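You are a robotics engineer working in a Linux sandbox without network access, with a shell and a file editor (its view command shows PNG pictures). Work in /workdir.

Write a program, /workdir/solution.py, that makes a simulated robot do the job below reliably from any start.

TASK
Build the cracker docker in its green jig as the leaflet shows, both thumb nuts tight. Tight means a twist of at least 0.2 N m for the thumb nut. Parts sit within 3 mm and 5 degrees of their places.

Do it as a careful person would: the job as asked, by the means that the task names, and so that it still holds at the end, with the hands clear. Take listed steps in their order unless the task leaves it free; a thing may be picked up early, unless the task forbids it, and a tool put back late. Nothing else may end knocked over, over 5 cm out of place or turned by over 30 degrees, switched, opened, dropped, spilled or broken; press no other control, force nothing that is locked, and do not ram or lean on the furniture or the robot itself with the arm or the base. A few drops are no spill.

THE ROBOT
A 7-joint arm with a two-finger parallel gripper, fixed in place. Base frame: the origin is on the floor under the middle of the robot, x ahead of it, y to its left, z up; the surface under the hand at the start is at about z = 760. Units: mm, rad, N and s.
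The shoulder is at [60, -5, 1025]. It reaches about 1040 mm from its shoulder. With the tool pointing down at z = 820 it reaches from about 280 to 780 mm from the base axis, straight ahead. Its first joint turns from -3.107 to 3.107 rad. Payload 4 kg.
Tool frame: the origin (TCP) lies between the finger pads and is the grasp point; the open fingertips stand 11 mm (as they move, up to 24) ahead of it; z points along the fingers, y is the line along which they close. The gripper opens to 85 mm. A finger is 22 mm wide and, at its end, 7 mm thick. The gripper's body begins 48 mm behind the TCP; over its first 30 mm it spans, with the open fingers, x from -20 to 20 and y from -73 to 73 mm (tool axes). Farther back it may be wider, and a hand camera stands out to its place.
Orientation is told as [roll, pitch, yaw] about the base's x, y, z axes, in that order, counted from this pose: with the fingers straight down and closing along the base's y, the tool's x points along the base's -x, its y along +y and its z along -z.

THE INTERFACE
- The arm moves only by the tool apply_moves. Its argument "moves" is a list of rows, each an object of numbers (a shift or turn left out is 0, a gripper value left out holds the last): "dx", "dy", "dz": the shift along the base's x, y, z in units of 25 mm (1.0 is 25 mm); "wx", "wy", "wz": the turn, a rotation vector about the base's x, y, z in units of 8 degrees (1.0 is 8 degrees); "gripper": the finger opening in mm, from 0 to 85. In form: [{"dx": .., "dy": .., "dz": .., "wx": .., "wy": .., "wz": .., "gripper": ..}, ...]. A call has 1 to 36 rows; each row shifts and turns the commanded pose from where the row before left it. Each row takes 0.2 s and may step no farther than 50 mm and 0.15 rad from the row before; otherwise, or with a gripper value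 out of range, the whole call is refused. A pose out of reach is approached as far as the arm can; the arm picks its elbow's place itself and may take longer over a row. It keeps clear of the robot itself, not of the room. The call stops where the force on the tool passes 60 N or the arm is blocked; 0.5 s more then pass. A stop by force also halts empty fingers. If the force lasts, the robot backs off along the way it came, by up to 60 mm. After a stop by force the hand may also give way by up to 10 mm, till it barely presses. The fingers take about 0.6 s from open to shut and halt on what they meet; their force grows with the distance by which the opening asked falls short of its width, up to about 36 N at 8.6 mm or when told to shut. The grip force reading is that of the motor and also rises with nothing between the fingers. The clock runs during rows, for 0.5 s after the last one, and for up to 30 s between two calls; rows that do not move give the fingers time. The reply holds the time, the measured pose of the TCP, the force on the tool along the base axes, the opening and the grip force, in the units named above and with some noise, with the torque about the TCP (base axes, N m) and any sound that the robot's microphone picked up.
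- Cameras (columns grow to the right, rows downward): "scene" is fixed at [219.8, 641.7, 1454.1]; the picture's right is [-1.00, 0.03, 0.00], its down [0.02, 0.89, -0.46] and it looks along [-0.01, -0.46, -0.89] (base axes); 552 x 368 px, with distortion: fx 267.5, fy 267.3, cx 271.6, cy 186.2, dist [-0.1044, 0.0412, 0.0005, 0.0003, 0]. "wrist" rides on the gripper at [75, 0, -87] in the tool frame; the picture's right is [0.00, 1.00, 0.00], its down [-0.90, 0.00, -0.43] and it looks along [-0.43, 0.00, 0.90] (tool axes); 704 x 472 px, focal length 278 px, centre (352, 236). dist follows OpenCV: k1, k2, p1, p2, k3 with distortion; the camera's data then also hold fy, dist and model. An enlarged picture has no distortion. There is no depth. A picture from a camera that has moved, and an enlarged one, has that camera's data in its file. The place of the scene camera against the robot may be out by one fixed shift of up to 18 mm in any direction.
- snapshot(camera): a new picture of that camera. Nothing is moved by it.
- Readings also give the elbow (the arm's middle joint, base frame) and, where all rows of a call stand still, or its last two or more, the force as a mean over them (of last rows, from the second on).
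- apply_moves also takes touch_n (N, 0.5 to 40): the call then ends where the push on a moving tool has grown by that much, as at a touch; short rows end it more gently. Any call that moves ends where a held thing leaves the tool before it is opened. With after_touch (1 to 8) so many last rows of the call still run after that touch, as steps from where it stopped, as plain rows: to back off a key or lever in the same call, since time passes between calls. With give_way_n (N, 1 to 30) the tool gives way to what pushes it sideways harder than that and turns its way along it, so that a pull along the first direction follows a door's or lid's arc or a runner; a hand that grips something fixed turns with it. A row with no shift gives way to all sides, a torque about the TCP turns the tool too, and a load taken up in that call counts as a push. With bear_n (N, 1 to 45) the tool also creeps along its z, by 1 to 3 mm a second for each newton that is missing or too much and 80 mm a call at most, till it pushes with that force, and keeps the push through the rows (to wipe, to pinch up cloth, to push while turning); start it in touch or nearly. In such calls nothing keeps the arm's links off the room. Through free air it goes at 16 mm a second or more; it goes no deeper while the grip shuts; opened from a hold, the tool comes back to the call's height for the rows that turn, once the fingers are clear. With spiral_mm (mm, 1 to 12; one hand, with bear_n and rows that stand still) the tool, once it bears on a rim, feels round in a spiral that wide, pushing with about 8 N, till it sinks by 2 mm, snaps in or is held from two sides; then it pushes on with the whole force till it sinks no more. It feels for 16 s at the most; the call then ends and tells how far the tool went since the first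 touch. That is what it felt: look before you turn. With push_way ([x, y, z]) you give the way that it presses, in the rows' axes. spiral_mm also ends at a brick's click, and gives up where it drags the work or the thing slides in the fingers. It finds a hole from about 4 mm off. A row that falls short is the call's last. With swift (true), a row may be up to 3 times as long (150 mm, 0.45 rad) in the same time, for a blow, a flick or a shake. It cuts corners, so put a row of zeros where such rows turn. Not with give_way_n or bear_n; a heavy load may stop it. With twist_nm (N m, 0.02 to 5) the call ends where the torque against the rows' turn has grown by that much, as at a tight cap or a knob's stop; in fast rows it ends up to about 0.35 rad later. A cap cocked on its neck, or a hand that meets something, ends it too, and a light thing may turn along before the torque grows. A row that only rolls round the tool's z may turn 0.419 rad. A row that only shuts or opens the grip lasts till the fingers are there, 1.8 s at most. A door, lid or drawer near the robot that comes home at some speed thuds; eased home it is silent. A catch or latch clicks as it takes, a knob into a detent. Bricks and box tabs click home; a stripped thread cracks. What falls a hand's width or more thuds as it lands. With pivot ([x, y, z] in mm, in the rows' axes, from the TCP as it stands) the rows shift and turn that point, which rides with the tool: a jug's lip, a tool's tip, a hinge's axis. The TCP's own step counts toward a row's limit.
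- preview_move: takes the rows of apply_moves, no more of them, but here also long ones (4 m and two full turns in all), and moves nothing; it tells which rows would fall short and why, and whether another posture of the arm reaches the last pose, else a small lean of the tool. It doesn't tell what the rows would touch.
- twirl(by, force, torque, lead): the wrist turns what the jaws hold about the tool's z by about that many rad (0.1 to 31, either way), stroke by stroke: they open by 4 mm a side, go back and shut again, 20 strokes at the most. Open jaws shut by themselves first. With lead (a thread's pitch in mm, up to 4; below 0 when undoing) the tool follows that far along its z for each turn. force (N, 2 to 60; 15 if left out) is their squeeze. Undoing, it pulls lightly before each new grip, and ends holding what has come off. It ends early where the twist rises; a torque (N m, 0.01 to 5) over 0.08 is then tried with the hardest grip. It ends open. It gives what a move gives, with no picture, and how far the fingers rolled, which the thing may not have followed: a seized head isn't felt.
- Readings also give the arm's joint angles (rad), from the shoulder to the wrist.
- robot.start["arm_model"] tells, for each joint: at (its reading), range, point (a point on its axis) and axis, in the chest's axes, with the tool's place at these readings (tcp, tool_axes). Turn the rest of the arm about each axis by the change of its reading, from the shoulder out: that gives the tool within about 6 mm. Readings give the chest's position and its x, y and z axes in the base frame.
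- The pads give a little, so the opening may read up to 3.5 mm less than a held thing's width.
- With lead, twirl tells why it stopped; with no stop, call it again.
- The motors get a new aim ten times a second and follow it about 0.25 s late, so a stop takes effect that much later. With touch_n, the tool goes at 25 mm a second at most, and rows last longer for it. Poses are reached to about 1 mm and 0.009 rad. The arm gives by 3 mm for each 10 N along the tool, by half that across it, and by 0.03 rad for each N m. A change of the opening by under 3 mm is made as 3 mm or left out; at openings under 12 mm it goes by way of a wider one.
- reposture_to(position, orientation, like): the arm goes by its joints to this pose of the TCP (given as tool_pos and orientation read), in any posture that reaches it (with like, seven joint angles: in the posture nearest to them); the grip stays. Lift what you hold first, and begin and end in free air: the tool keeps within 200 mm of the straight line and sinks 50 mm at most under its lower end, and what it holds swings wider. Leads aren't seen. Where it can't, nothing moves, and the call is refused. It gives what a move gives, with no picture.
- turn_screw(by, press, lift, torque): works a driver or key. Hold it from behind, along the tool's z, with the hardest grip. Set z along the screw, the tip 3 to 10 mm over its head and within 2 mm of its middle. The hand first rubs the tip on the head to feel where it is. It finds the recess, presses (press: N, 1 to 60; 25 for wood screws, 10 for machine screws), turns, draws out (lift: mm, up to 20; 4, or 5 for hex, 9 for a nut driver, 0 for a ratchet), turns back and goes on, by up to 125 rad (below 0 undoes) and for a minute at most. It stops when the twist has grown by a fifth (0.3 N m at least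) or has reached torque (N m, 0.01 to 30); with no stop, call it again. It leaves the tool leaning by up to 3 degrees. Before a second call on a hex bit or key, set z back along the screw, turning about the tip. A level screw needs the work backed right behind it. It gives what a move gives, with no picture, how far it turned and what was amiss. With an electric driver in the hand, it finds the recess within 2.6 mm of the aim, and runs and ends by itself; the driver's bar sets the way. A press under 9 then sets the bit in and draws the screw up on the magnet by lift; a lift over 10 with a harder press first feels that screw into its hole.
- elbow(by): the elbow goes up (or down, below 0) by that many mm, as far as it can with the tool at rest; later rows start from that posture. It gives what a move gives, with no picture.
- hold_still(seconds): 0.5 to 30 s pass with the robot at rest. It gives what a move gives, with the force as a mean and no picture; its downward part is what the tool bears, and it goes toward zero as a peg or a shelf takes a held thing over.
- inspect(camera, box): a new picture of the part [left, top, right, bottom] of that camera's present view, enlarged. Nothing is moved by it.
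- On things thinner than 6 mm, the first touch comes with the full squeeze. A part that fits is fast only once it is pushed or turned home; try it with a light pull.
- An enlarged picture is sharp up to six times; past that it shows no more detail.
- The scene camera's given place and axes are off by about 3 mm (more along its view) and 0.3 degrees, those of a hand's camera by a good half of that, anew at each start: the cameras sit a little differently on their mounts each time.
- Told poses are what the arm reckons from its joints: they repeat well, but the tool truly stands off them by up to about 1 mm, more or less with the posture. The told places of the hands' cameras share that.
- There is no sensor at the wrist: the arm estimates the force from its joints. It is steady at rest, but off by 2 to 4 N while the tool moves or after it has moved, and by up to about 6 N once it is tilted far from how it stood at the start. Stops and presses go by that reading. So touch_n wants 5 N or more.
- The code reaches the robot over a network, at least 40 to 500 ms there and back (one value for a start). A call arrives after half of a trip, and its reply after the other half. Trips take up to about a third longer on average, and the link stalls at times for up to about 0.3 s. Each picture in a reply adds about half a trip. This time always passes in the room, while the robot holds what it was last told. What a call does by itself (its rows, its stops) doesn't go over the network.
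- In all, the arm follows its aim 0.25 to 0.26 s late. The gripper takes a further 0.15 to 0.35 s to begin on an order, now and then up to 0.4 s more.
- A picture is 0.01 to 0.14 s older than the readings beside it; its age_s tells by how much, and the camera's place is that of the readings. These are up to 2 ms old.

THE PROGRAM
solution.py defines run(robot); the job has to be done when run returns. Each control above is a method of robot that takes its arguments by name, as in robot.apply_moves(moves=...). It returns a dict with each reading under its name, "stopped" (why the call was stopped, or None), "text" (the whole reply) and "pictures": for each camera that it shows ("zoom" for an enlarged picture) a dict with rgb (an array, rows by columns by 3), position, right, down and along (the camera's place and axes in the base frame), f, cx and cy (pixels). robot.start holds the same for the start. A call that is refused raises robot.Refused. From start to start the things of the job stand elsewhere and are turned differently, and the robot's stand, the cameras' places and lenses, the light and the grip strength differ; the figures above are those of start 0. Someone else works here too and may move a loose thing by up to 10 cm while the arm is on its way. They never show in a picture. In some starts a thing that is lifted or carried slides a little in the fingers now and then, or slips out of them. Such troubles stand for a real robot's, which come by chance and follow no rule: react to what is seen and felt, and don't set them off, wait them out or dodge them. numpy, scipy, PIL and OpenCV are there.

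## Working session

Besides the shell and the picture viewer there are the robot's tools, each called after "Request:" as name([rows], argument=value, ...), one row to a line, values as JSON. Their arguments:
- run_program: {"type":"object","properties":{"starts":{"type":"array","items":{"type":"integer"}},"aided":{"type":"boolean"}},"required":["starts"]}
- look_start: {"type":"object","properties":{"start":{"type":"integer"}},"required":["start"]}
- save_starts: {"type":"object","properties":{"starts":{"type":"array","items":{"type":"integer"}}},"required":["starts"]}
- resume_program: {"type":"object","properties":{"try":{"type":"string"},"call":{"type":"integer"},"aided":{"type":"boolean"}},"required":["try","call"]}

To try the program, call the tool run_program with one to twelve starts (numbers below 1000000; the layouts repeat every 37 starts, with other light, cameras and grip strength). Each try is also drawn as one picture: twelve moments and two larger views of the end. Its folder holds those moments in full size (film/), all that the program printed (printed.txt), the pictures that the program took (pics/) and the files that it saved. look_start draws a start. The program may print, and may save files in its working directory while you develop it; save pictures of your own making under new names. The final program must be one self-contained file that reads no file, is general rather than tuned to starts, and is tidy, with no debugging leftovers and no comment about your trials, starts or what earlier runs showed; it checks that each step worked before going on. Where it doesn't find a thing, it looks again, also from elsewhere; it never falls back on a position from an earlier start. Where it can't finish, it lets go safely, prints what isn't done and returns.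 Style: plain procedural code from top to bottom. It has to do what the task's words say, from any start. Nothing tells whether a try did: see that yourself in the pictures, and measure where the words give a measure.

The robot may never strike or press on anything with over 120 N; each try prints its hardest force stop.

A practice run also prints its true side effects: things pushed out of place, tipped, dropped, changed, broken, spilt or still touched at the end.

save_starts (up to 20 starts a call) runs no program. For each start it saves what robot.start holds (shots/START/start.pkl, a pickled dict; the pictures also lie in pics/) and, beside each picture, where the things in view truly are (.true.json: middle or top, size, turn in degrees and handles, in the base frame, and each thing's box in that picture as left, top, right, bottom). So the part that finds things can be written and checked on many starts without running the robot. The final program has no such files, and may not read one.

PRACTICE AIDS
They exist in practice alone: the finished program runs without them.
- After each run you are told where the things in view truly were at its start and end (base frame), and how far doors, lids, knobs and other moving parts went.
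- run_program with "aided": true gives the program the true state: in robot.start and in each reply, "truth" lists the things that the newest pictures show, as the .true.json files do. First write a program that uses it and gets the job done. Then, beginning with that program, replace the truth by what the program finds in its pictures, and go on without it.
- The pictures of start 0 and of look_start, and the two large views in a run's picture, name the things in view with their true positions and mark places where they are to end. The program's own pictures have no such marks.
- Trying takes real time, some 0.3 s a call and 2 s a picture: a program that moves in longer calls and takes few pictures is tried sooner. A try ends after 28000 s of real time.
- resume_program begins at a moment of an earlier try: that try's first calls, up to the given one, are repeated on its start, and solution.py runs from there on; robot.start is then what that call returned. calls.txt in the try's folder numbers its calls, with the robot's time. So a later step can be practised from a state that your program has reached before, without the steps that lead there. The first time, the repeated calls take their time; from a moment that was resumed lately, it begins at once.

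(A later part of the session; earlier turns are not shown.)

```bash
cd /workdir && ls && cat build.sh && wc -l src/* && cat src/1_vision.py
```

```text
build.sh
pics
runs
shots
solution.py
src
start0
tools
view
#!/bin/sh
cd /workdir
if [ "$1" = final ]; then cat src/[1-4]_*.py > solution.py; else cat src/[1-4]_*.py src/9_debug.py > solution.py; fi
python -c "import ast;ast.parse(open('solution.py').read())" && wc -l solution.py
  238 src/1_vision.py
  156 src/2_arm.py
  156 src/3_find.py
  348 src/4_build.py
   47 src/9_debug.py
  945 total
"""Builds the cracker docker in its jig, guided by the wrist camera. Units: mm, rad, N."""
import cv2
import numpy as np
from scipy.spatial.transform import Rotation

UP = np.array([0.0, 0.0, 1.0])
TABLE = 760.0


# ---------------------------------------------------------------- geometry

def level(angle):
    return np.array([np.cos(angle), np.sin(angle), 0.0])


def spin(angle):
    return Rotation.from_rotvec(angle * UP).as_matrix()


def yaw_of(axes):
    return np.arctan2(axes[1, 0], axes[0, 0])


def lean_of(axes):
    return np.arccos(min(1.0, axes[2, 2]))


def wrap(angle):
    return (angle + np.pi) % (2 * np.pi) - np.pi


def apart(a, b):
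    return np.hypot(a[0] - b[0], a[1] - b[1])


# ---------------------------------------------------------------- edge models
# A model is a table of edge points: x, y, z and the edge's direction, in the part's own axes.
# Its origin is the middle of the top face, or of the hole that takes the rod.

def ring(radius, z=0.0, x=0.0, count=None):
    a = np.linspace(0, 2 * np.pi, count or int(max(24, 2.5 * radius)), endpoint=False)
    return np.c_[x + radius * np.cos(a), radius * np.sin(a), z + 0 * a, -np.sin(a), np.cos(a), 0 * a]


def line(a, b, gap=2.5, trim=0.0):
    a, b = np.array(a, float), np.array(b, float)
    length = np.linalg.norm(b - a)
    way = (b - a) / length
    steps = np.linspace(trim, length - trim, max(3, int((length - 2 * trim) / gap) + 1))
    return np.c_[a + steps[:, None] * way, np.tile(way, (len(steps), 1))]


def trapezium(half_length, half_back, half_front, z=0.0, x=0.0, gap=2.5, trim=1.0):
    corners = [(x - half_length, -half_back, z), (x + half_length, -half_front, z),
               (x + half_length, half_front, z), (x - half_length, half_back, z)]
    return np.vstack([line(corners[i], corners[(i + 1) % 4], gap, trim) for i in range(4)])


def mirrored(a, b, gap=2.5):
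    flip = np.array([1, -1, 1])
    return np.vstack([line(a, b, gap), line(a * flip, b * flip, gap)])


def wall(radius, top, bottom, eye, x=0.0, rim=True):
    """What shows of an upright cylinder from eye: its two sides and the near part of its lower rim."""
    middle, far = np.array([x, 0.0, 0.0]), apart(eye, (x, 0))
    if far < radius + 0.08 * eye[2]:
        return np.zeros((0, 6))
    toward, spread = np.arctan2(eye[1], eye[0] - x), np.arccos(radius / far)
    feet = [middle + radius * level(toward + way * spread) for way in (1, -1)]
    arc = ring(radius, bottom, x, 40)
    arc = arc[rim & ((arc[:, :3] - middle) @ level(toward) > radius ** 2 / far)]
    return np.vstack([line(foot + top * UP, foot + bottom * UP, (top - bottom) / 12) for foot in feet] + [arc])


AXLE, POST, STUD_TOP, STUD_LENGTH = -30.0, 30.0, 145.0, 15.0
CHEEK = trapezium(50, 23, 13.7, -0.4, -3, trim=4)
HUB = np.vstack([ring(13, -0.8), ring(12.05), ring(7.05), ring(6.4, -0.7)])
EDGES = {
    "jig": np.vstack([trapezium(85, 50, 50, -0.8, gap=4, trim=8), trapezium(52.55, 25.1, 16.4, 0, -3, 4, 2)]),
    "frame": CHEEK,
    "guide wheel": np.vstack([ring(28.25, -3.3), ring(27.25, -2.5, count=36), HUB]),
    "fluted wheel": np.vstack([ring(26.6, -3.3), HUB]),
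    "pin drum": np.vstack([ring(21.5, -0.5), ring(21, count=36), ring(6.95), ring(6.4, -0.6)]),
    "sleeve": np.vstack([ring(10.8, -0.2, count=40), ring(8.45, -0.2, count=40)]),
    "handle": np.vstack([trapezium(14.85, 14.85, 14.85, -0.3, 1, gap=2), trapezium(6.2, 6.2, 6.2, -0.3, gap=1.2),
                         mirrored((22, 9.6, -15), (86, 14.7, -15), 4), mirrored((92, 14.9, -15), (107, 14.9, -15), 4)]),
    "cheek plate": np.vstack([CHEEK, ring(4.7, -0.3, AXLE), ring(4.7, -0.3, POST)]),
    "thumb nut": np.vstack([ring(13.1, count=48), ring(4.3, -0.4, count=32)]),
    "stud": ring(3.0, count=32),
    "studs": np.vstack([ring(3.0, x=AXLE, count=32), ring(3.0, x=POST, count=32)]),
}
ROUND = ("guide wheel", "fluted wheel", "pin drum", "sleeve", "thumb nut", "stud")


def outline(kind, camera, position, axes):
    """A model with the edges added that depend on where it is seen from."""
    eye = (camera["position"] - position) @ axes
    more = []
    if kind == "frame":
        more = [wall(6, 125, 10, eye, AXLE, False), wall(6.6, 125, 10, eye, POST, False),
                EDGES["studs"] + [0, 0, STUD_TOP, 0, 0, 0]]
    elif kind == "sleeve":
        more = [wall(11, -2, -49.7, eye)]
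    elif kind == "thumb nut":
        more = [wall(13.1, -2, -10.4, eye)[26:]]
    elif kind in ("stud", "studs"):
        more = [wall(3.95, -2, -7, eye, x, False)[::2] for x in ((0.0,) if kind == "stud" else (AXLE, POST))]
    return np.vstack([EDGES[kind]] + more)


# ---------------------------------------------------------------- pictures

def project(pic, points):
    rays = np.asarray(points, float) - pic["position"]
    depth = np.maximum(rays @ pic["along"], 1.0)
    return np.stack([pic["cx"] + pic["f"] * (rays @ pic["right"]) / depth,
                     pic["cy"] + pic["f"] * (rays @ pic["down"]) / depth], -1)


def pixel_size(pic, point):
    return max(1.0, (point - pic["position"]) @ pic["along"]) / pic["f"]


def sample(image, pixels):
    pixels = np.float32(pixels) - 0.5
    return cv2.remap(image, pixels[..., 0], pixels[..., 1], cv2.INTER_LINEAR, borderMode=cv2.BORDER_REPLICATE)


def in_view(pic, pixels, margin=2):
    rows, columns = pic["rgb"].shape[:2]
    return (pixels > margin).all(-1) & (pixels < (columns - margin, rows - margin)).all(-1)


def blurred(pic, sigma):
    return cv2.GaussianBlur(np.float32(pic["rgb"]), (0, 0), sigma)


def edge_ways(pic, middle, half, cell):
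    """Lays the picture on the level plane through middle; gives each cell's edge direction, doubled."""
    steps = np.arange(-half, half + 1) * cell
    grid = middle + np.stack([*np.meshgrid(steps, steps), np.zeros((len(steps),) * 2)], -1)
    pixels = project(pic, grid)
    flat = sample(blurred(pic, max(0.5, 0.6 * cell / pixel_size(pic, middle))), pixels)
    gx, gy = (cv2.Sobel(flat, cv2.CV_32F, *way, scale=0.125) for way in ((1, 0), (0, 1)))
    xx, yy, xy = (gx * gx).mean(2), (gy * gy).mean(2), (gx * gy).mean(2)
    weight = np.float32(in_view(pic, pixels)) / (xx + yy + (1.5 + 0.02 * flat.mean(2)) ** 2)
    return cv2.merge([(xx - yy) * weight, 2 * xy * weight])


def search(pic, edges, middle, radius, cell, turns, count=1):
    """Best matches of a model at middle's height, turned in one of these ways: a list of (score, position, axes)."""
    eye = pic["position"] - middle
    outer = int(np.linalg.norm(edges[:, :3], axis=1).max() * 1.15 / cell) + 3
    inner = int(radius / cell) + 1
    ways = edge_ways(pic, middle, inner + outer, cell)
    scores = []
    for axes in turns:
        points = np.stack([edges[:, :3], edges[:, :3] + 0.1 * edges[:, 3:]]) @ axes.T
        points, ahead = eye + (points - eye) * (eye[2] / (eye[2] - points[..., 2:]))
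        cells = np.clip(np.rint(points[:, :2] / cell).astype(int) + outer, 0, 2 * outer)
        doubled = 2 * np.arctan2(ahead[:, 1] - points[:, 1], ahead[:, 0] - points[:, 0])
        stencil = np.zeros((2 * outer + 1, 2 * outer + 1, 2), np.float32)
        np.add.at(stencil, (cells[:, 1], cells[:, 0]), -np.c_[np.cos(doubled), np.sin(doubled)] / len(edges))
        scores.append(cv2.matchTemplate(ways, cv2.GaussianBlur(stencil, (0, 0), 0.6), cv2.TM_CCORR))
    best, best_turn = np.max(scores, 0), np.argmax(scores, 0)
    found = []
    for _ in range(count):
        row, column = np.unravel_index(best.argmax(), best.shape)
        found.append((float(best[row, column]), middle + cell * np.array([column - inner, row - inner, 0]),
                      turns[best_turn[row, column]]))
        cv2.circle(best, (int(column), int(row)), int(10 / cell), -1, -1)
    return found


def fit(pic, edges, position, axes, slack):
    """Pulls a model onto the picture's edges. slack: how far it may be expected to lie from position and axes,
    along and about those axes. Gives the share of the edges that were met, the position and the axes."""
    size = pixel_size(pic, position)
    image = blurred(pic, max(0.7, 0.1 / size))
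    change = np.zeros(6)
    stiffness = (4 * max(0.15 / size, 0.4) / np.asarray(slack, float)) ** 2
    narrow = max(0.45 / size, 1.6)
    for width in np.geomspace(max(1.2 / size, 3), narrow * 1.3, 6):
        turned = Rotation.from_rotvec(change[3:]).as_matrix()
        arms = edges[:, :3] @ turned.T
        points = position + (change[:3] + arms) @ axes.T
        pixels = project(pic, points)
        along = project(pic, points + 0.1 * edges[:, 3:] @ (axes @ turned).T) - pixels
        along /= np.linalg.norm(along, axis=1, keepdims=True) + 1e-9
        normals = along[:, ::-1] * (1, -1)
        steps = np.linspace(-1.2 * width, 1.2 * width, 41)
        before, profiles, after = (sample(image, (pixels + way * along)[:, None] + steps[:, None] * normals[:, None])
                                   for way in (-0.5, 0, 0.5))
        slopes = (np.gradient(profiles, steps, axis=1) ** 2).mean(2)
        peaks = np.zeros_like(slopes)
        peaks[:, 1:-1] = slopes[:, 1:-1] * (slopes[:, 1:-1] >= np.maximum(slopes[:, :-2], slopes[:, 2:]))
        askew, grain = ((after - before) ** 2).mean(2), (0.8 + 0.008 * profiles.mean(2)) ** 2
        clarity = peaks / (peaks + 6 * askew + grain)
        best = (clarity * peaks ** 0.2 * np.exp(-0.5 * (steps / width) ** 2)).argmax(1)
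        sure = clarity[np.arange(len(best)), best] * in_view(pic, pixels)
        shifts = np.stack([((project(pic, points + 0.1 * way) - pixels) * normals).sum(1) * 10 for way in axes.T], 1)
        jacobian = np.c_[shifts, np.cross(arms, shifts)]
        step = np.zeros(6)
        for _ in range(4):
            misses = steps[best] - jacobian @ step
            weights = sure / (1 + (misses / (0.4 * width)) ** 2) ** 2
            step = np.linalg.solve(jacobian.T @ (jacobian * weights[:, None]) + np.diag(stiffness),
                                   jacobian.T @ (weights * steps[best]) - stiffness * change)
        change += step
    share = float((sure * (np.abs(misses) < narrow)).mean())
    return share, position + axes @ change[:3], axes @ Rotation.from_rotvec(change[3:]).as_matrix()


def match(pic, kind, guesses, doubt, turns, slack):
    """Finds a part within doubt mm of one of the guessed positions. Gives what fit gives."""
    found = []
    for guess in guesses:
        edges = EDGES[kind] if kind == "frame" else outline(kind, pic, guess, turns[0])
        cell = max(0.25, 1.2 * pixel_size(pic, guess), np.abs(edges[:, :2]).max() / 120)
        found += search(pic, edges, guess, doubt, cell, turns)
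    found.sort(key=lambda item: -item[0])
    return max((fit(pic, outline(kind, pic, position, axes), position, axes, slack) for _, position, axes in found[:2]),
               key=lambda item: item[0])


def colour_fits(pic, kind, position, axes):
    spots = {"jig": trapezium(68, 38, 38), "guide wheel": ring(20, -2.5), "fluted wheel": ring(20, -2.5),
             "pin drum": ring(16), "handle": line((30, 0, -4), (100, 0, 0)), "thumb nut": ring(9.5)}.get(kind)
    if spots is None:
        return True
    red, green, blue = np.median(sample(pic["rgb"], project(pic, position + spots[:, :3] @ axes.T)[None])[0], 0) + 1.0
    return bool({"jig": green > 1.03 * red and green > blue,
                 "guide wheel": red > 1.2 * green and red > 1.5 * blue,
                 "fluted wheel": max(red, green, blue) < 1.5 * min(red, green, blue) and green < 1.12 * red,
                 "pin drum": green > 1.12 * red and green > blue,
                 "handle": red > 1.1 * blue,
                 "thumb nut": red > 1.2 * blue and green > 1.1 * blue}[kind])
```

```bash
cd /workdir && cat src/2_arm.py src/3_find.py
```

```text
# ---------------------------------------------------------------- the arm
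# work is a dict that holds the robot, its last readings and all that is known of the table.

SHOULDER = np.array([60.0, 0.0, 1025.0])
UPPER_ARM, FOREARM, WRIST = 421.0, 314.0, 309.5
FINGERS_DOWN = np.diag([-1.0, 1.0, -1.0])


def hand(heading, lean=0.0):
    """Tool axes with the camera's side toward heading and the fingertips leaning that way."""
    return Rotation.from_euler("ZY", [heading, -lean]).as_matrix() @ np.diag([1.0, -1.0, -1.0])


def heading_of(axes):
    return np.arctan2(axes[0, 1], -axes[1, 1])


def bearing(point):
    return np.arctan2(point[1] - SHOULDER[1], point[0] - SHOULDER[0])


def wrist_of(position, axes):
    return position - WRIST * axes[:, 2]


def wrist_roll(position, axes):
    return wrap(heading_of(axes) - bearing(wrist_of(position, axes)))


def strain(position, axes):
    """How near a pose comes to the arm's limits: 0 is easy, from 1 on it is hardly reached."""
    wrist = wrist_of(position, axes)
    reach = np.linalg.norm(wrist - SHOULDER)
    dip = np.arcsin((wrist[2] - SHOULDER[2]) / reach) - np.arccos(
        np.clip((FOREARM ** 2 + reach ** 2 - UPPER_ARM ** 2) / (2 * FOREARM * reach), -1, 1))
    bend = np.arccos((np.cos(dip) * level(bearing(wrist)) + np.sin(dip) * UP) @ axes[:, 2])
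    excess = [(reach - 690) / 38, (320 - reach) / 55, (bend - 1.8) / 0.25, (0.4 - bend) / 1.2,
              (abs(wrist_roll(position, axes)) - 2.6) / 0.8]
    return float(np.sum(np.maximum(excess, 0) ** 2))


def within_reach(position, axes):
    """The position, drawn toward the robot as far as the arm needs."""
    wrist = wrist_of(position, axes)
    room = np.sqrt(715.0 ** 2 - (wrist[2] - SHOULDER[2]) ** 2)
    return position - max(0.0, apart(wrist, SHOULDER) - room) * level(bearing(wrist))


def note(work, reply):
    work["reply"] = reply
    work["position"] = np.array(reply["tool_pos"], float)
    work["axes"] = Rotation.from_euler("xyz", reply["orientation"]).as_matrix() @ FINGERS_DOWN
    return reply


def rows_to(work, position, axes, turn, pace, eased):
    """Rows along a straight line to a pose, with the heading changing by turn."""
    shift = position - work["position"]
    tilt = Rotation.from_matrix(work["axes"].T @ spin(-turn) @ axes).as_rotvec()
    length = max(np.linalg.norm(shift) / pace, (abs(turn) + np.linalg.norm(tilt)) / 0.14)
    speeds = np.ones(int(length) + 1)
    if eased:
        speeds = np.r_[0.3, 0.7, speeds[1:], 0.6, 0.3, 0.1]
    rows, before = [], work["axes"]
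    for share, done in zip(speeds / speeds.sum(), np.cumsum(speeds) / speeds.sum()):
        after = spin(done * turn) @ work["axes"] @ Rotation.from_rotvec(done * tilt).as_matrix()
        step = np.r_[share * shift / 25, Rotation.from_matrix(after @ before.T).as_rotvec(degrees=True) / 8]
        rows.append(dict(zip(("dx", "dy", "dz", "wx", "wy", "wz"), map(float, step))))
        before = after
    return rows


def move(work, position, axes=None, turn=None, pace=40.0, **options):
    """Goes straight to a pose. Tells whether it got there."""
    axes = work["axes"] if axes is None else axes
    turn = wrap(heading_of(axes) - heading_of(work["axes"])) if turn is None else turn
    rows = rows_to(work, position, axes, turn, pace, "touch_n" not in options) + [{"dz": 0.0}]
    for first in range(0, len(rows), 36):
        if note(work, work["robot"].apply_moves(moves=rows[first:first + 36], **options))["stopped"]:
            return False
    return bool(np.linalg.norm(work["position"] - position) < 5
                and Rotation.from_matrix(work["axes"].T @ axes).magnitude() < 0.05)


def feel(work, position, axes=None):
    """Goes slowly to a pose and stops at a touch. Tells whether it got there."""
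    return move(work, position, axes, pace=5.0, touch_n=8)


def set_fingers(work, opening):
    return note(work, work["robot"].apply_moves(moves=[{"gripper": float(opening)}, {"dz": 0.0}, {"dz": 0.0}]))


def turn_toward(work, position, axes):
    """The change of heading that leads to a pose and keeps the last joint inside its range."""
    joint = work["reply"]["joint angles"][6]
    roll = joint + wrap(wrist_roll(work["position"], work["axes"]) - joint)
    swing = wrap(bearing(wrist_of(position, axes)) - bearing(wrist_of(work["position"], work["axes"])))
    return wrist_roll(position, axes) - roll + swing


def travel(work, position, axes, height):
    """Rises to height, crosses over and comes down to a pose. Tells whether it got there."""
    gates = [within_reach(np.r_[point[:2], max(point[2], height)], pose)
             for point, pose in ((work["position"], work["axes"]), (position, axes))]
    if np.linalg.norm(gates[0] - work["position"]) > 5 and not move(work, gates[0]):
        return False
    swing = wrap(bearing(gates[1]) - bearing(gates[0]))
    if abs(swing) > 1.0:
        middle = bearing(gates[0]) + swing / 2
        halfway = np.r_[(SHOULDER + 500 * level(middle))[:2], max(gates[0][2], gates[1][2])]
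        if not move(work, halfway, hand(middle), turn_toward(work, halfway, hand(middle))):
            return False
    if not move(work, gates[1], axes, turn_toward(work, gates[1], axes)):
        return False
    return np.linalg.norm(position - gates[1]) < 1 or move(work, position, axes, pace=30.0)


def camera_now(work):
    right, down, along = (work["axes"] @ work["lens axes"]).T
    return dict(work["robot"].start["pictures"]["wrist"], right=right, down=down, along=along,
                position=work["position"] + work["axes"] @ (work["lens"] + work["lens error"]))


def photo(work, points=None, margin=0.0):
    """A wrist picture; with points, an enlarged one that shows them and margin mm around them."""
    if points is None:
        pic = work["robot"].snapshot(camera="wrist")["pictures"]["wrist"]
    else:
        camera = camera_now(work)
        size = np.array(camera["rgb"].shape[1::-1], float)
        pixels = project(camera, points)
        half = np.ptp(pixels, axis=0) / 2 + margin / pixel_size(camera, points.mean(0))
        half = size * np.clip((half / size).max(), 1 / 12, 0.5)
        middle = np.clip((pixels.min(0) + pixels.max(0)) / 2, half, size - half)
        reply = work["robot"].inspect(camera="wrist", box=[float(v) for v in np.r_[middle - half, middle + half]])
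        pic = reply["pictures"]["zoom"]
    pic = dict(pic, **{key: np.array(pic[key], float) for key in ("position", "right", "down", "along")})
    work["axes"] = Rotation.from_matrix(lens_axes(pic) @ work["lens axes"].T).as_matrix()
    work["position"] = pic["position"] - work["axes"] @ work["lens"]
    return dict(pic, position=pic["position"] + work["axes"] @ work["lens error"])


def lens_axes(pic):
    return np.array([pic["right"], pic["down"], pic["along"]], float).T


def begin(robot):
    work = {"robot": robot, "things": [], "site": None, "held": None, "done": 0, "lens error": np.zeros(3)}
    note(work, robot.start)
    pic = robot.start["pictures"]["wrist"]
    work["lens"] = work["axes"].T @ (pic["position"] - work["position"])
    work["lens axes"] = work["axes"].T @ lens_axes(pic)
    return work


# ---------------------------------------------------------------- the parts
# rest: the origin's height over the table in the tray. thick: from the origin down to the underside.
# width: between the pads. pads, tips: how far under the origin the pads bear and the fingertips reach.
# leans, turns: the ways to hold it, best first; a turn is the hand's heading against the docker's, in degrees.
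# bulk: the radius and the places along x of upright cylinders that cover it.

WHEEL = dict(rest=23, thick=10, pads=5, tips=17, leans=(30, 26, 36, 18, 8), turns=(0, 20, -20, 40, -40, 60, -60),
             bulk=(28, [0]))
PARTS = {
    "jig": dict(rest=20, thick=20, bulk=(58, [-42, 0, 42])),
    "frame": dict(rest=10, thick=6, width=71.6, pads=-115, tips=-100, leans=(12, 18, 6, 0, -8, -14), turns=(90, -90),
                  bulk=(24, [-30, 0, 30])),
    "guide wheel": dict(WHEEL, width=56.1),
    "fluted wheel": dict(WHEEL, width=54.0),
    "pin drum": dict(WHEEL, rest=24, thick=20, width=48.7, pads=9, tips=18, bulk=(25, [0])),
    "cheek plate": dict(rest=19, thick=6, width=38.4, pads=3, tips=10, leans=(20, 25, 30, 35, 12, 4, -10, -20),
                        turns=(0, 180), bulk=(24, [-30, 0, 30])),
    "handle": dict(rest=34, thick=30, width=30.0, pads=8, tips=16, leans=(0, 8, 14), turns=(0,),
                   bulk=(17, [0, 25, 50, 75, 100])),
    "thumb nut": dict(rest=19, thick=15, width=25.6, pads=5, tips=11, leans=(0,), turns=None, bulk=(13, [0])),
    "sleeve": dict(rest=54, thick=50, width=20.8, pads=10, tips=20, leans=(0, 10), turns=(0, 180, 25, -25, 155, -155),
                   bulk=(11, [0])),
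}
# The leaflet's order: the part, its rod, and the height of its top over the frame's foot plate.
STEPS = [("frame", 0.0, 0),
         ("guide wheel", AXLE, 10), ("pin drum", AXLE, 30), ("fluted wheel", AXLE, 40), ("pin drum", AXLE, 60),
         ("fluted wheel", AXLE, 70), ("pin drum", AXLE, 90), ("fluted wheel", AXLE, 100), ("pin drum", AXLE, 120),
         ("guide wheel", AXLE, 130),
         ("sleeve", POST, 50), ("handle", POST, 80), ("sleeve", POST, 130),
         ("cheek plate", 0.0, 136.5), ("thumb nut", AXLE, 151.5), ("thumb nut", POST, 151.5)]
TRAY_FLOOR, CLEAR, LOOKOUT = 4.0, TABLE + 190, TABLE + 290
LYING_FLAT = (3, 3, 6, 0.002, 0.002, 0.05)


# ---------------------------------------------------------------- finding things
# A thing is a dict with its kind, position and axes. work["site"] is the thing that the docker is built on:
# the jig at first, then the frame in it.

def placed(points, position, axes):
    return position + np.asarray(points, float)[..., :3] @ axes.T


def photo_of(work, kind, position, axes, margin):
    return photo(work, placed(outline(kind, camera_now(work), position, axes), position, axes), margin)


def yaws_about(kind, axes, degrees, gap=1.5):
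    if kind in ROUND:
        return [axes]
    return [spin(np.radians(angle)) @ axes for angle in sorted(np.arange(-degrees, degrees + 0.1, gap), key=abs)]


def cylinders(work, but=None):
    """Upright cylinders (x, y, top, radius) that cover the known things and the docker."""
    found = []
    for thing in work["things"]:
        if thing is not but:
            radius, places = PARTS[thing["kind"]]["bulk"]
            top = STUD_TOP * (thing["kind"] == "frame")
            found += [np.r_[placed((x, 0, top), thing["position"], thing["axes"]), radius] for x in places]
    if work["done"]:
        docker = [(AXLE, STUD_TOP, 28), (POST, STUD_TOP, 16)] + [(POST + x, 80, 16) for x in range(25, 125, 25)]
        found += [np.r_[placed((x, 0, top), work["site"]["position"], work["site"]["axes"]), radius]
                  for x, top, radius in docker]
    return np.array(found).reshape(-1, 4)


def examine(work, kind, position, axes, doubt):
    """Takes a close look at a thing that lies within doubt mm of position. Gives the thing, or None."""
    pic = photo_of(work, kind, position, axes, doubt + 4)
    share, position, axes = match(pic, kind, [position], doubt, yaws_about(kind, axes, 6), LYING_FLAT)
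    part = PARTS[kind]
    heights = TABLE + np.array([part["rest"]] + [part["thick"] + floor for floor in (0, TRAY_FLOOR, 20)])
    height = heights[np.argmin(np.abs(heights - position[2]) - [1.5, 0, 0, 0])]
    ray = position - pic["position"]
    if share < 0.55 or abs(height - position[2]) > 0.03 * abs(ray[2]) or not colour_fits(pic, kind, position, axes):
        return None
    return dict(kind=kind, position=position + ray * (height - position[2]) / ray[2], axes=spin(yaw_of(axes)))


def lacking(work, kind):
    wanted = 1 if kind == "jig" else sum(step[0] == kind for step in STEPS[work["done"]:])
    return wanted - sum(thing["kind"] == kind for thing in work["things"])


def scan(work, kinds):
    """Adds the things of these kinds that the camera now sees, as far as they are lacking."""
    wide = photo(work)
    for kind in kinds:
        if lacking(work, kind) <= 0:
            continue
        height = TABLE + PARTS[kind]["rest"]
        middle = wide["position"] + wide["along"] * (height - wide["position"][2]) / wide["along"][2]
        cell = pixel_size(wide, middle) * (0.9 if kind in ROUND else 1.5)
        for score, position, axes in search(wide, EDGES[kind], middle, 290 * pixel_size(wide, middle), cell,
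                                            yaws_about(kind, np.eye(3), 177.5, 5), lacking(work, kind) + 12):
            free = all(apart(position, other) > other[3] + 5 for other in cylinders(work) if other[3] < 50)
            if (score > 0.45 and lacking(work, kind) > 0 and free and 250 < apart(position, SHOULDER) < 900
                    and colour_fits(wide, kind, position, axes)):
                thing = examine(work, kind, position, axes, 8)
                work["things"] += [thing] if thing else []


def survey(work, kinds):
    """Looks over the table from one place after another till no thing of these kinds is lacking."""
    set_fingers(work, 85)
    views = [(75, 500), (40, 500), (5, 500), (-25, 450), (15, 380), (50, 380), (100, 450), (70, 600), (40, 590)]
    for degrees, distance in views:
        if all(lacking(work, kind) <= 0 for kind in kinds):
            return
        way = np.radians(degrees)
        travel(work, np.r_[(SHOULDER + distance * level(way))[:2], LOOKOUT], hand(way, 0.44), LOOKOUT - 40)
        scan(work, kinds)


def find(work, kind):
    """The known things of a kind; it looks for them where none is known."""
    for _ in range(2):
        if not any(thing["kind"] == kind for thing in work["things"]):
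            survey(work, [kind])
    things = [thing for thing in work["things"] if thing["kind"] == kind]
    if not things:
        raise RuntimeError(f"no {kind} is to be seen")
    return things


def forget(work, thing):
    work["things"] = [other for other in work["things"] if other is not thing]


def calibrate(work):
    """Finds how far the camera sits from its told place: the jig seems to shift as the hand turns over it."""
    for _ in range(3):
        jig = find(work, "jig")[0]
        rows, seen = [], []
        for roll in (-1.6, 0.0, 1.6):
            axes = hand(bearing(jig["position"]) + roll)
            if rows:
                move(work, jig["position"] + 110 * UP, axes)
            else:
                travel(work, jig["position"] + 110 * UP, axes, CLEAR + 30)
            pic = photo_of(work, "jig", jig["position"], jig["axes"], 14)
            share, position, axes = match(pic, "jig", [jig["position"]], 10, yaws_about("jig", jig["axes"], 6), LYING_FLAT)
            if share < 0.55:
                break
            rows.append(np.c_[np.eye(3)[:, :2], -work["axes"]])
            seen.append(position - jig["position"][2] * UP)
        else:
            answer = np.linalg.lstsq(np.vstack(rows), np.concatenate(seen), rcond=None)[0]
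            if np.abs(np.vstack(rows) @ answer - np.concatenate(seen)).max() < 1.5:
                jig["position"][:2], jig["axes"], work["lens error"] = answer[:2], spin(yaw_of(axes)), answer[2:]
                return
        forget(work, jig)
    raise RuntimeError("the jig can't be measured")
```

```bash
cd /workdir && cat src/4_build.py src/9_debug.py
```

```text
# ---------------------------------------------------------------- planning a grip

HOVER, PAD, SPARE = 55.0, 22.0, 12.0


def fingertip(opening):
    """How far the fingertips stand ahead of the TCP."""
    return np.sqrt(57.5 ** 2 - (opening / 2 - 5.7) ** 2) - 33


def grip_pose(kind, origin, heading, lean, floor=-np.inf):
    """The tool's pose with the pads centred on a part, and their lowest corner clear of the floor."""
    part, axes, slant = PARTS[kind], hand(heading, lean), abs(lean)
    low = max(origin[2] - part["tips"], floor + 1.5)
    rise = origin[2] - part["pads"] - low
    back = rise * np.tan(slant)
    ahead = min(rise / max(np.tan(slant), 1e-6), PAD / np.cos(slant) - back)
    way = 1 if lean >= 0 else -1
    corner = np.r_[origin[:2], low] - way * (ahead - back) / 2 * level(heading)
    return corner + axes @ (way * PAD / 2, 0, -fingertip(part["width"])), axes


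def pick_pose(thing, heading, lean):
    part = PARTS[thing["kind"]]
    floor = min(thing["position"][2] - part["thick"], TABLE + 20 if thing["position"][2] > TABLE + part["rest"] + 1
                else TABLE + TRAY_FLOOR)
    return grip_pose(thing["kind"], thing["position"], heading, lean, floor)


def crowding(obstacles, position, axes, opening):
    """How near the hand comes to these cylinders: 0 with room to spare, from 1 on it may touch."""
    tip = fingertip(opening)
    finger = [(0, tip), (7, tip), (9, tip - 20), (22, tip - 38), (32, -48), (30, -78)]
    points = [(x * (1 if z > -15 else 1.8), side * (opening / 2 + out), z)
              for x in (-11, 0, 11) for side in (-1, 1) for out, z in finger]
    points += [(x, y, -48) for x in (-20, 20) for y in (-30, -10, 10, 30)]
    points += [(x, y, -85) for x in (-60, 85) for y in (-20, 0, 20)]
    points += [(*46 * level(angle)[:2], z) for angle in np.arange(12) * np.pi / 6 for z in (-105, -140, -175)]
    points = placed(points, position, axes)[:, None]
    gaps = np.maximum(np.linalg.norm(points[..., :2] - obstacles[:, :2], axis=2) - obstacles[:, 3],
                      points[..., 2] - obstacles[:, 2])
    return max(0.0, (8 - gaps.min(initial=8)) / 6) ** 2


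def on_site(work, x, height):
    return placed((x, 0, height), work["site"]["position"], work["site"]["axes"])


def carry_height(kind):
    """How high a part's origin is carried."""
    return (TABLE + 75 if kind == "frame" else CLEAR) + PARTS[kind]["thick"]


def stand_off(work, step, plan):
    """Where the part's origin waits while the camera looks past it at its place."""
    kind, x, _ = step
    aside = spin(yaw_of(work["site"]["axes"]) + plan["turn"]) @ (-50, 38 * plan["side"], 0)
    return np.r_[(on_site(work, x, 0) + aside)[:2], carry_height(kind)]


def plan_grip(work, step, things):
    """Chooses among these things, and how to hold it, so that the arm has an easy reach at both ends."""
    kind, x, seat = step
    part, yaw, plans = PARTS[kind], yaw_of(work["site"]["axes"]), []
    turns = np.radians(part["turns"]) if part["turns"] else [bearing(work["site"]["position"]) + 2.3 - yaw]
    for rank, lean in enumerate(np.radians(part["leans"])):
        ends, starts = [], []
        for turn in turns:
            for side in (1, -1):
                plan = dict(lean=lean, turn=turn, side=side)
                waiting = stand_off(work, step, plan)
                origins = (waiting, np.r_[on_site(work, x, 0)[:2], waiting[2]], on_site(work, x, seat))
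                cost = sum(strain(*grip_pose(kind, origin, yaw + turn, lean)) for origin in origins)
                ends.append((cost + 0.03 * abs(np.sin(turn)) + 1e-4 * apart(waiting, SHOULDER), plan))
        for thing in things:
            obstacles = cylinders(work, thing)
            headings = (bearing(thing["position"]) + np.radians(np.arange(-160, 161, 20)) if kind in ROUND
                        else yaw_of(thing["axes"]) + turns)
            for heading in headings:
                position, axes = pick_pose(thing, heading, lean)
                cost = (strain(position, axes) + strain(position + HOVER * UP, axes)
                        + crowding(obstacles, position, axes, min(85, part["width"] + SPARE)))
                starts.append((cost + 0.02 * abs(wrist_roll(position, axes)), thing, heading - yaw_of(thing["axes"])))
        if kind in ROUND:
            starts = [min(starts, key=lambda start: start[0])]
        plans += [(first + last + 0.15 * rank, dict(plan, thing=thing, heading=heading))
                  for first, thing, heading in starts for last, plan in ends
                  if kind in ROUND or abs(wrap(heading - plan["turn"])) < 0.01]
    return min(plans, key=lambda item: item[0])[1]


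# ---------------------------------------------------------------- picking up
# work["held"] is the plan of the part in the fingers, with its place and axes in the tool frame.

def holding(work):
    return bool(work["held"]) and abs(work["reply"]["opening"] - PARTS[work["held"]["kind"]]["width"]) < 6


def held_pose(work):
    return placed(work["held"]["place"], work["position"], work["axes"]), work["axes"] @ work["held"]["axes"]


def keep_held_pose(work, position, axes):
    work["held"].update(place=(position - work["position"]) @ work["axes"], axes=work["axes"].T @ axes)


def look_again(work, thing, doubt):
    seen = examine(work, thing["kind"], thing["position"], thing["axes"], doubt)
    thing.update(seen or {})
    return bool(seen)


def pick_up(work, step):
    """One attempt to take the step's part. Tells whether it is in the fingers and lifted."""
    kind = step[0]
    plan = plan_grip(work, step, find(work, kind))
    thing, opening = plan["thing"], min(85, PARTS[kind]["width"] + SPARE)
    set_fingers(work, opening)
    position, axes = pick_pose(thing, yaw_of(thing["axes"]) + plan["heading"], plan["lean"])
    there = travel(work, position + HOVER * UP, axes, CLEAR + 20) and look_again(work, thing, 15)
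    if there:
        position, axes = pick_pose(thing, yaw_of(thing["axes"]) + plan["heading"], plan["lean"])
        there = (move(work, position + (HOVER - 10) * UP, axes) and feel(work, position, axes)
                 and look_again(work, thing, 4))
    if there:
        set_fingers(work, 0)
        work["held"] = dict(plan, kind=kind)
        keep_held_pose(work, thing["position"], axes @ hand(plan["heading"], plan["lean"]).T if kind not in ROUND
                       else spin(heading_of(axes)))
        work["held"]["place"][1] = 0.0
        if holding(work):
            forget(work, thing)
            return move(work, work["position"] + HOVER * UP, pace=12.0) and holding(work)
        work["held"] = None
        set_fingers(work, opening)
    forget(work, thing)
    travel(work, within_reach(np.r_[work["position"][:2], CLEAR + 20], work["axes"]), work["axes"], CLEAR + 20)
    set_fingers(work, 85)
    scan(work, [kind])
    return False


def measure_held(work):
    """Finds how the part sits in the fingers now. Tells whether it was seen."""
    kind = work["held"]["kind"]
    position, axes = held_pose(work)
    pic = photo_of(work, kind, position, axes, 10)
    hinge = work["axes"][:, 1]
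    slack = (2, 2, 3, 0.05, 0.01, 0.01) if kind == "frame" else (2, 2, 3, 0.01, 0.05, 0.002 if kind in ROUND else 0.02)
    share, *pose = match(pic, kind, [position], 3, [axes], slack)
    if share < 0.7:
        turns = [Rotation.from_rotvec(angle * hinge).as_matrix() @ axes for angle in (0, -0.07, 0.07, -0.15, 0.15)]
        share, *pose = max((share, *pose), match(pic, kind, [position - drop * UP for drop in (0, 3, 6, 9, 12)], 9, turns,
                                                slack), key=lambda item: item[0])
    if share > 0.45:
        keep_held_pose(work, *pose)
    return share > 0.45


# ---------------------------------------------------------------- putting in place

def measure_site(work, step):
    """Measures the jig, or the studs of the frame in it, from where the hand now is. Tells whether it was seen."""
    site = work["site"]
    kind, x, height = ("jig", 0.0, 0.0) if not work["done"] else ("studs", 0.0, STUD_TOP)
    if work["done"] and STEPS[work["done"] - 1][0] == "thumb nut":
        kind, x = "stud", step[1]
    guess = on_site(work, x, height)
    pic = photo_of(work, kind, guess, site["axes"], 14)
    slack = (3, 3, 0.3, 0.001, 0.001, 0.001) if kind == "stud" else (3, 3, 2, 0.001, 0.001, 0.03)
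    share, position, axes = match(pic, kind, [guess], 6, yaws_about(kind, site["axes"], 2, 0.5), slack)
    if share < 0.5 or abs(position[2] - guess[2]) > 4:
        return False
    site["axes"] = spin(yaw_of(axes))
    site["position"] = position - site["axes"] @ (x, 0, height)
    return True


def relocate_site(work):
    """Looks for the jig anew, from higher up."""
    for thing in [thing for thing in work["things"] if thing["kind"] == "jig"]:
        forget(work, thing)
    move(work, within_reach(work["position"] + 60 * UP, work["axes"]))
    scan(work, ["jig"])
    work["site"] = dict(find(work, "jig")[0])


def pose_for(work, origin, yaw):
    """The tool's pose that stands the held part upright with its origin there."""
    axes = spin(yaw) @ work["held"]["axes"].T
    return origin - axes @ work["held"]["place"], axes


def mouth_error(work, x):
    """How far the held part's underside is from the rod's axis."""
    position, axes = held_pose(work)
    return (on_site(work, x, 0) - position + PARTS[work["held"]["kind"]]["thick"] * axes[:, 2]) * (1, 1, 0)


def height_on_site(work):
    return held_pose(work)[0][2] - work["site"]["position"][2]


def lower_to(work, x, height, steer=True):
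    """Lowers the held part along its rod. Tells whether its top came down to that height."""
    feel(work, work["position"] + steer * mouth_error(work, x) + (height - height_on_site(work)) * UP)
    return height_on_site(work) < height + 2.5


def bring_over(work, step):
    """Brings the held part right over its place. Tells whether it is there."""
    kind, x, _ = step
    held = work["held"]
    for _ in range(3):
        yaw = yaw_of(work["site"]["axes"]) + (held["turn"] if kind in ROUND else 0)
        position, axes = pose_for(work, stand_off(work, step, held), yaw)
        if not (travel(work, position, axes, position[2]) and holding(work)):
            return False
        if measure_site(work, step):
            break
        relocate_site(work)
    else:
        raise RuntimeError("the place for the " + kind + " can't be made out")
    if not measure_held(work):
        return False
    yaw = yaw_of(work["site"]["axes"]) + (held["turn"] if kind in ROUND else 0)
    height = (0 if kind == "frame" else STUD_TOP) + PARTS[kind]["thick"] + 14
    return move(work, *pose_for(work, on_site(work, x, height), yaw), pace=15.0) and holding(work)


def release_height(work, step):
    """How far down the hand can follow the part before the rod's end meets the palm."""
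    kind, _, seat = step
    passes_palm = -work["axes"][2, 2] < np.cos(0.43)
    lowest_tool = STUD_TOP - (102 if passes_palm else 43)
    tool_over_part = work["position"][2] - held_pose(work)[0][2]
    return seat - 1.0 if kind == "frame" else max(seat - 1.0, lowest_tool - tool_over_part)


def slide_on(work, step):
    """Lowers the held part onto its rod or into the pocket, feeling for the hole where it catches."""
    kind, x, _ = step
    thick, goal = PARTS[kind]["thick"], release_height(work, step)
    tops = [0] if kind == "frame" else [STUD_TOP] if kind == "cheek plate" else [STUD_TOP, STUD_TOP - STUD_LENGTH]
    if not (all(lower_to(work, x, top + thick + 3) for top in tops) and lower_to(work, x, goal)) and holding(work):
        note(work, work["robot"].apply_moves(moves=[{"dz": 0.0}] * 3, bear_n=8, spiral_mm=4, push_way=[0, 0, -1]))
        if holding(work) and height_on_site(work) > goal + 1:
            lower_to(work, x, goal, False)
    return holding(work) and height_on_site(work) < goal + 3


def let_go(work):
    """Opens the fingers and takes the hand straight up."""
    kind = work["held"]["kind"]
    set_fingers(work, min(85, PARTS[kind]["width"] + SPARE))
    work["held"] = None
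    feel(work, work["position"] + 15 * UP)
    move(work, np.r_[work["position"][:2], max(work["position"][2], CLEAR + 20)], pace=25.0)


def is_seated(work, step):
    """Whether a picture shows the step's part in its place."""
    kind, x, seat = step
    position, axes = on_site(work, x, seat), work["site"]["axes"]
    pic = photo_of(work, kind, position, axes, 8)
    share, found, turned = match(pic, kind, [position], 3, yaws_about(kind, axes, 3), (2, 2, 3, 0.02, 0.02, 0.03))
    return share > 0.4 and np.linalg.norm(found - position) < 4 and colour_fits(pic, kind, found, turned)


# ---------------------------------------------------------------- the thumb nuts

def start_nut(work, step):
    """Sets the held nut on its stud and gives it most of a turn, so that it stays when the fingers open."""
    x, landed = step[1], STUD_TOP + PARTS["thumb nut"]["thick"] - 0.5
    lower_to(work, x, landed + 4)
    lower_to(work, x, landed - 1.5)
    if not (holding(work) and measure_held(work)):
        return False
    if np.linalg.norm(mouth_error(work, x)) > 1.6 or abs(height_on_site(work) - landed) > 3:
        return False
    pivot = [float(v) for v in held_pose(work)[0] - work["position"]]
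    note(work, work["robot"].apply_moves(moves=[{"wz": -1.0}] * 33, bear_n=5, push_way=[0, 0, -1], pivot=pivot))
    return holding(work)


def tighten(work, step):
    """Runs a started nut down till it is tight. Tells whether it is."""
    kind, x, seat = step
    nut = on_site(work, x, STUD_TOP + PARTS[kind]["thick"] - 1.5)
    set_fingers(work, PARTS[kind]["width"] + SPARE)
    work["held"], stops = None, 0
    for _ in range(9):
        pic = photo_of(work, kind, nut, work["site"]["axes"], 8)
        share, nut, _ = match(pic, kind, [nut, nut - 3 * UP], 5, [work["site"]["axes"]], LYING_FLAT)
        if share < 0.5 or apart(nut, on_site(work, x, 0)) > 4:
            return False
        if stops >= 2:
            return nut[2] < on_site(work, x, seat)[2] + 2.5
        move(work, *grip_pose(kind, nut, heading_of(work["axes"]), 0.0), pace=5.0)
        reply = note(work, work["robot"].twirl(by=31, force=20, torque=0.4, lead=1.25))
        stops = stops + 1 if "torque" in (reply["stopped"] or "") else 0
    return False


# ---------------------------------------------------------------- the job

def fit_part(work, step):
    """Fetches the step's part and puts it in its place, trying anew where that fails."""
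    kind = step[0]
    for _ in range(8):
        if not holding(work):
            work["held"] = None
            if not pick_up(work, step):
                continue
        if not bring_over(work, step):
            continue
        if kind == "thumb nut":
            if start_nut(work, step):
                tight = tighten(work, step)
                move(work, work["position"] + 40 * UP, pace=15.0)
                if tight:
                    return
                raise RuntimeError("the thumb nut won't tighten")
        elif slide_on(work, step):
            let_go(work)
            if is_seated(work, step):
                return
            raise RuntimeError(f"the {kind} isn't seen in its place")
        if holding(work):
            move(work, work["position"] + (carry_height(kind) - held_pose(work)[0][2]) * UP, pace=10.0)
    raise RuntimeError(f"the {kind} can't be put in its place")


def run(robot):
    work = begin(robot)
    try:
        survey(work, list(PARTS))
        calibrate(work)
        work["site"] = dict(find(work, "jig")[0])
        for step in STEPS:
            fit_part(work, step)
            work["done"] += 1
        print("The docker is built and both thumb nuts are tight.")
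    except (RuntimeError, robot.Refused) as trouble:
        print(f"Not done, as {trouble}:", ", ".join(step[0] for step in STEPS[work["done"]:]))
    move(work, within_reach(np.r_[work["position"][:2], LOOKOUT - 30], work["axes"]))


# ================= debugging wrappers (not part of the final program)
import os, time
np.set_printoptions(precision=1, suppress=True, linewidth=200)
DBG = dict(n=0, work=None, lines=[], t0=time.time())
def log(*a):
    w = DBG["work"]
    open("log.txt", "a").write("%6.1f " % (w["reply"]["t"] if w else 0) + " ".join(str(x) for x in a) + "\n")
def _wrap(name, after):
    inner = globals()[name]
    def outer(*a, **k):
        r = inner(*a, **k); after(r, *a, **k); return r
    globals()[name] = outer
def _begin(r, robot): DBG["work"] = r
_wrap("begin", _begin)
def _match(r, pic, kind, guesses, doubt, turns, slack):
    DBG["n"] += 1
    sh, p, A = r
    im = np.ascontiguousarray(pic["rgb"][:, :, ::-1])
    for u, v in project(pic, placed(outline(kind, pic, p, A), p, A)) - .5:
        if abs(u) < 3000 and abs(v) < 3000: cv2.circle(im, (int(u * 8), int(v * 8)), 8, (255, 0, 255), -1, cv2.LINE_AA, 3)
    import inspect as I
    who = "<".join(f.function for f in I.stack()[2:7] if f.function != "outer")[:40]
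    cv2.putText(im, "%d %s %.2f %s" % (DBG["n"], kind, sh, who), (5, 40), 0, .6, (0, 255, 255), 2)
    cv2.imwrite("m%03d.jpg" % DBG["n"], im)
    log("  m%03d" % DBG["n"], who, kind, "%.2f" % sh, p, "d", p - guesses[0], "rot", Rotation.from_matrix(turns[0].T @ A).as_rotvec(degrees=True))
_wrap("match", _match)
def _note(r, work, reply):
    odd = [l[:150] for l in reply["text"].split("\n") if l.startswith(("stopped", "sound", "heard", "out of", "fingers rolled")) or "sound" in l or "thud" in l]
    if odd: log("  !", odd, work["position"], "op", reply["opening"], "F", reply["contact_force"])
_wrap("note", _note)
def _move(r, work, position, *a, **k):
    if not r: log("  move failed", position, "err", work["position"] - position, work["reply"]["joint angles"])
_wrap("move", _move)
def _lower(r, work, x, height, steer=True):
    log("  lower", round(height, 1), "got %.1f" % height_on_site(work), "mouth", mouth_error(work, x), "F", work["reply"]["contact_force"], "op", work["reply"]["opening"])
_wrap("lower_to", _lower)
def _plan(r, work, step, things):
    log("STEP", work["done"], step, r["thing"]["position"], "lean %.0f turn %.0f side %d heading %.0f" % (np.degrees(r["lean"]), np.degrees(r["turn"]), r["side"], np.degrees(r["heading"])), "real %.0f" % (time.time() - DBG["t0"]))
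_wrap("plan_grip", _plan)
def _res(name):
    def f(r, work, *a, **k): log(" ", name, r, "op", work["reply"]["opening"], "q", work["reply"]["joint angles"], "elbow z", work["reply"]["elbow"][2])
    _wrap(name, f)
for _n in ("pick_up", "bring_over", "start_nut", "tighten"): _res(_n)
def _cal(r, work): log("lens error", work["lens error"], [(t["kind"], t["position"].round()) for t in work["things"]])
_wrap("calibrate", _cal)
```

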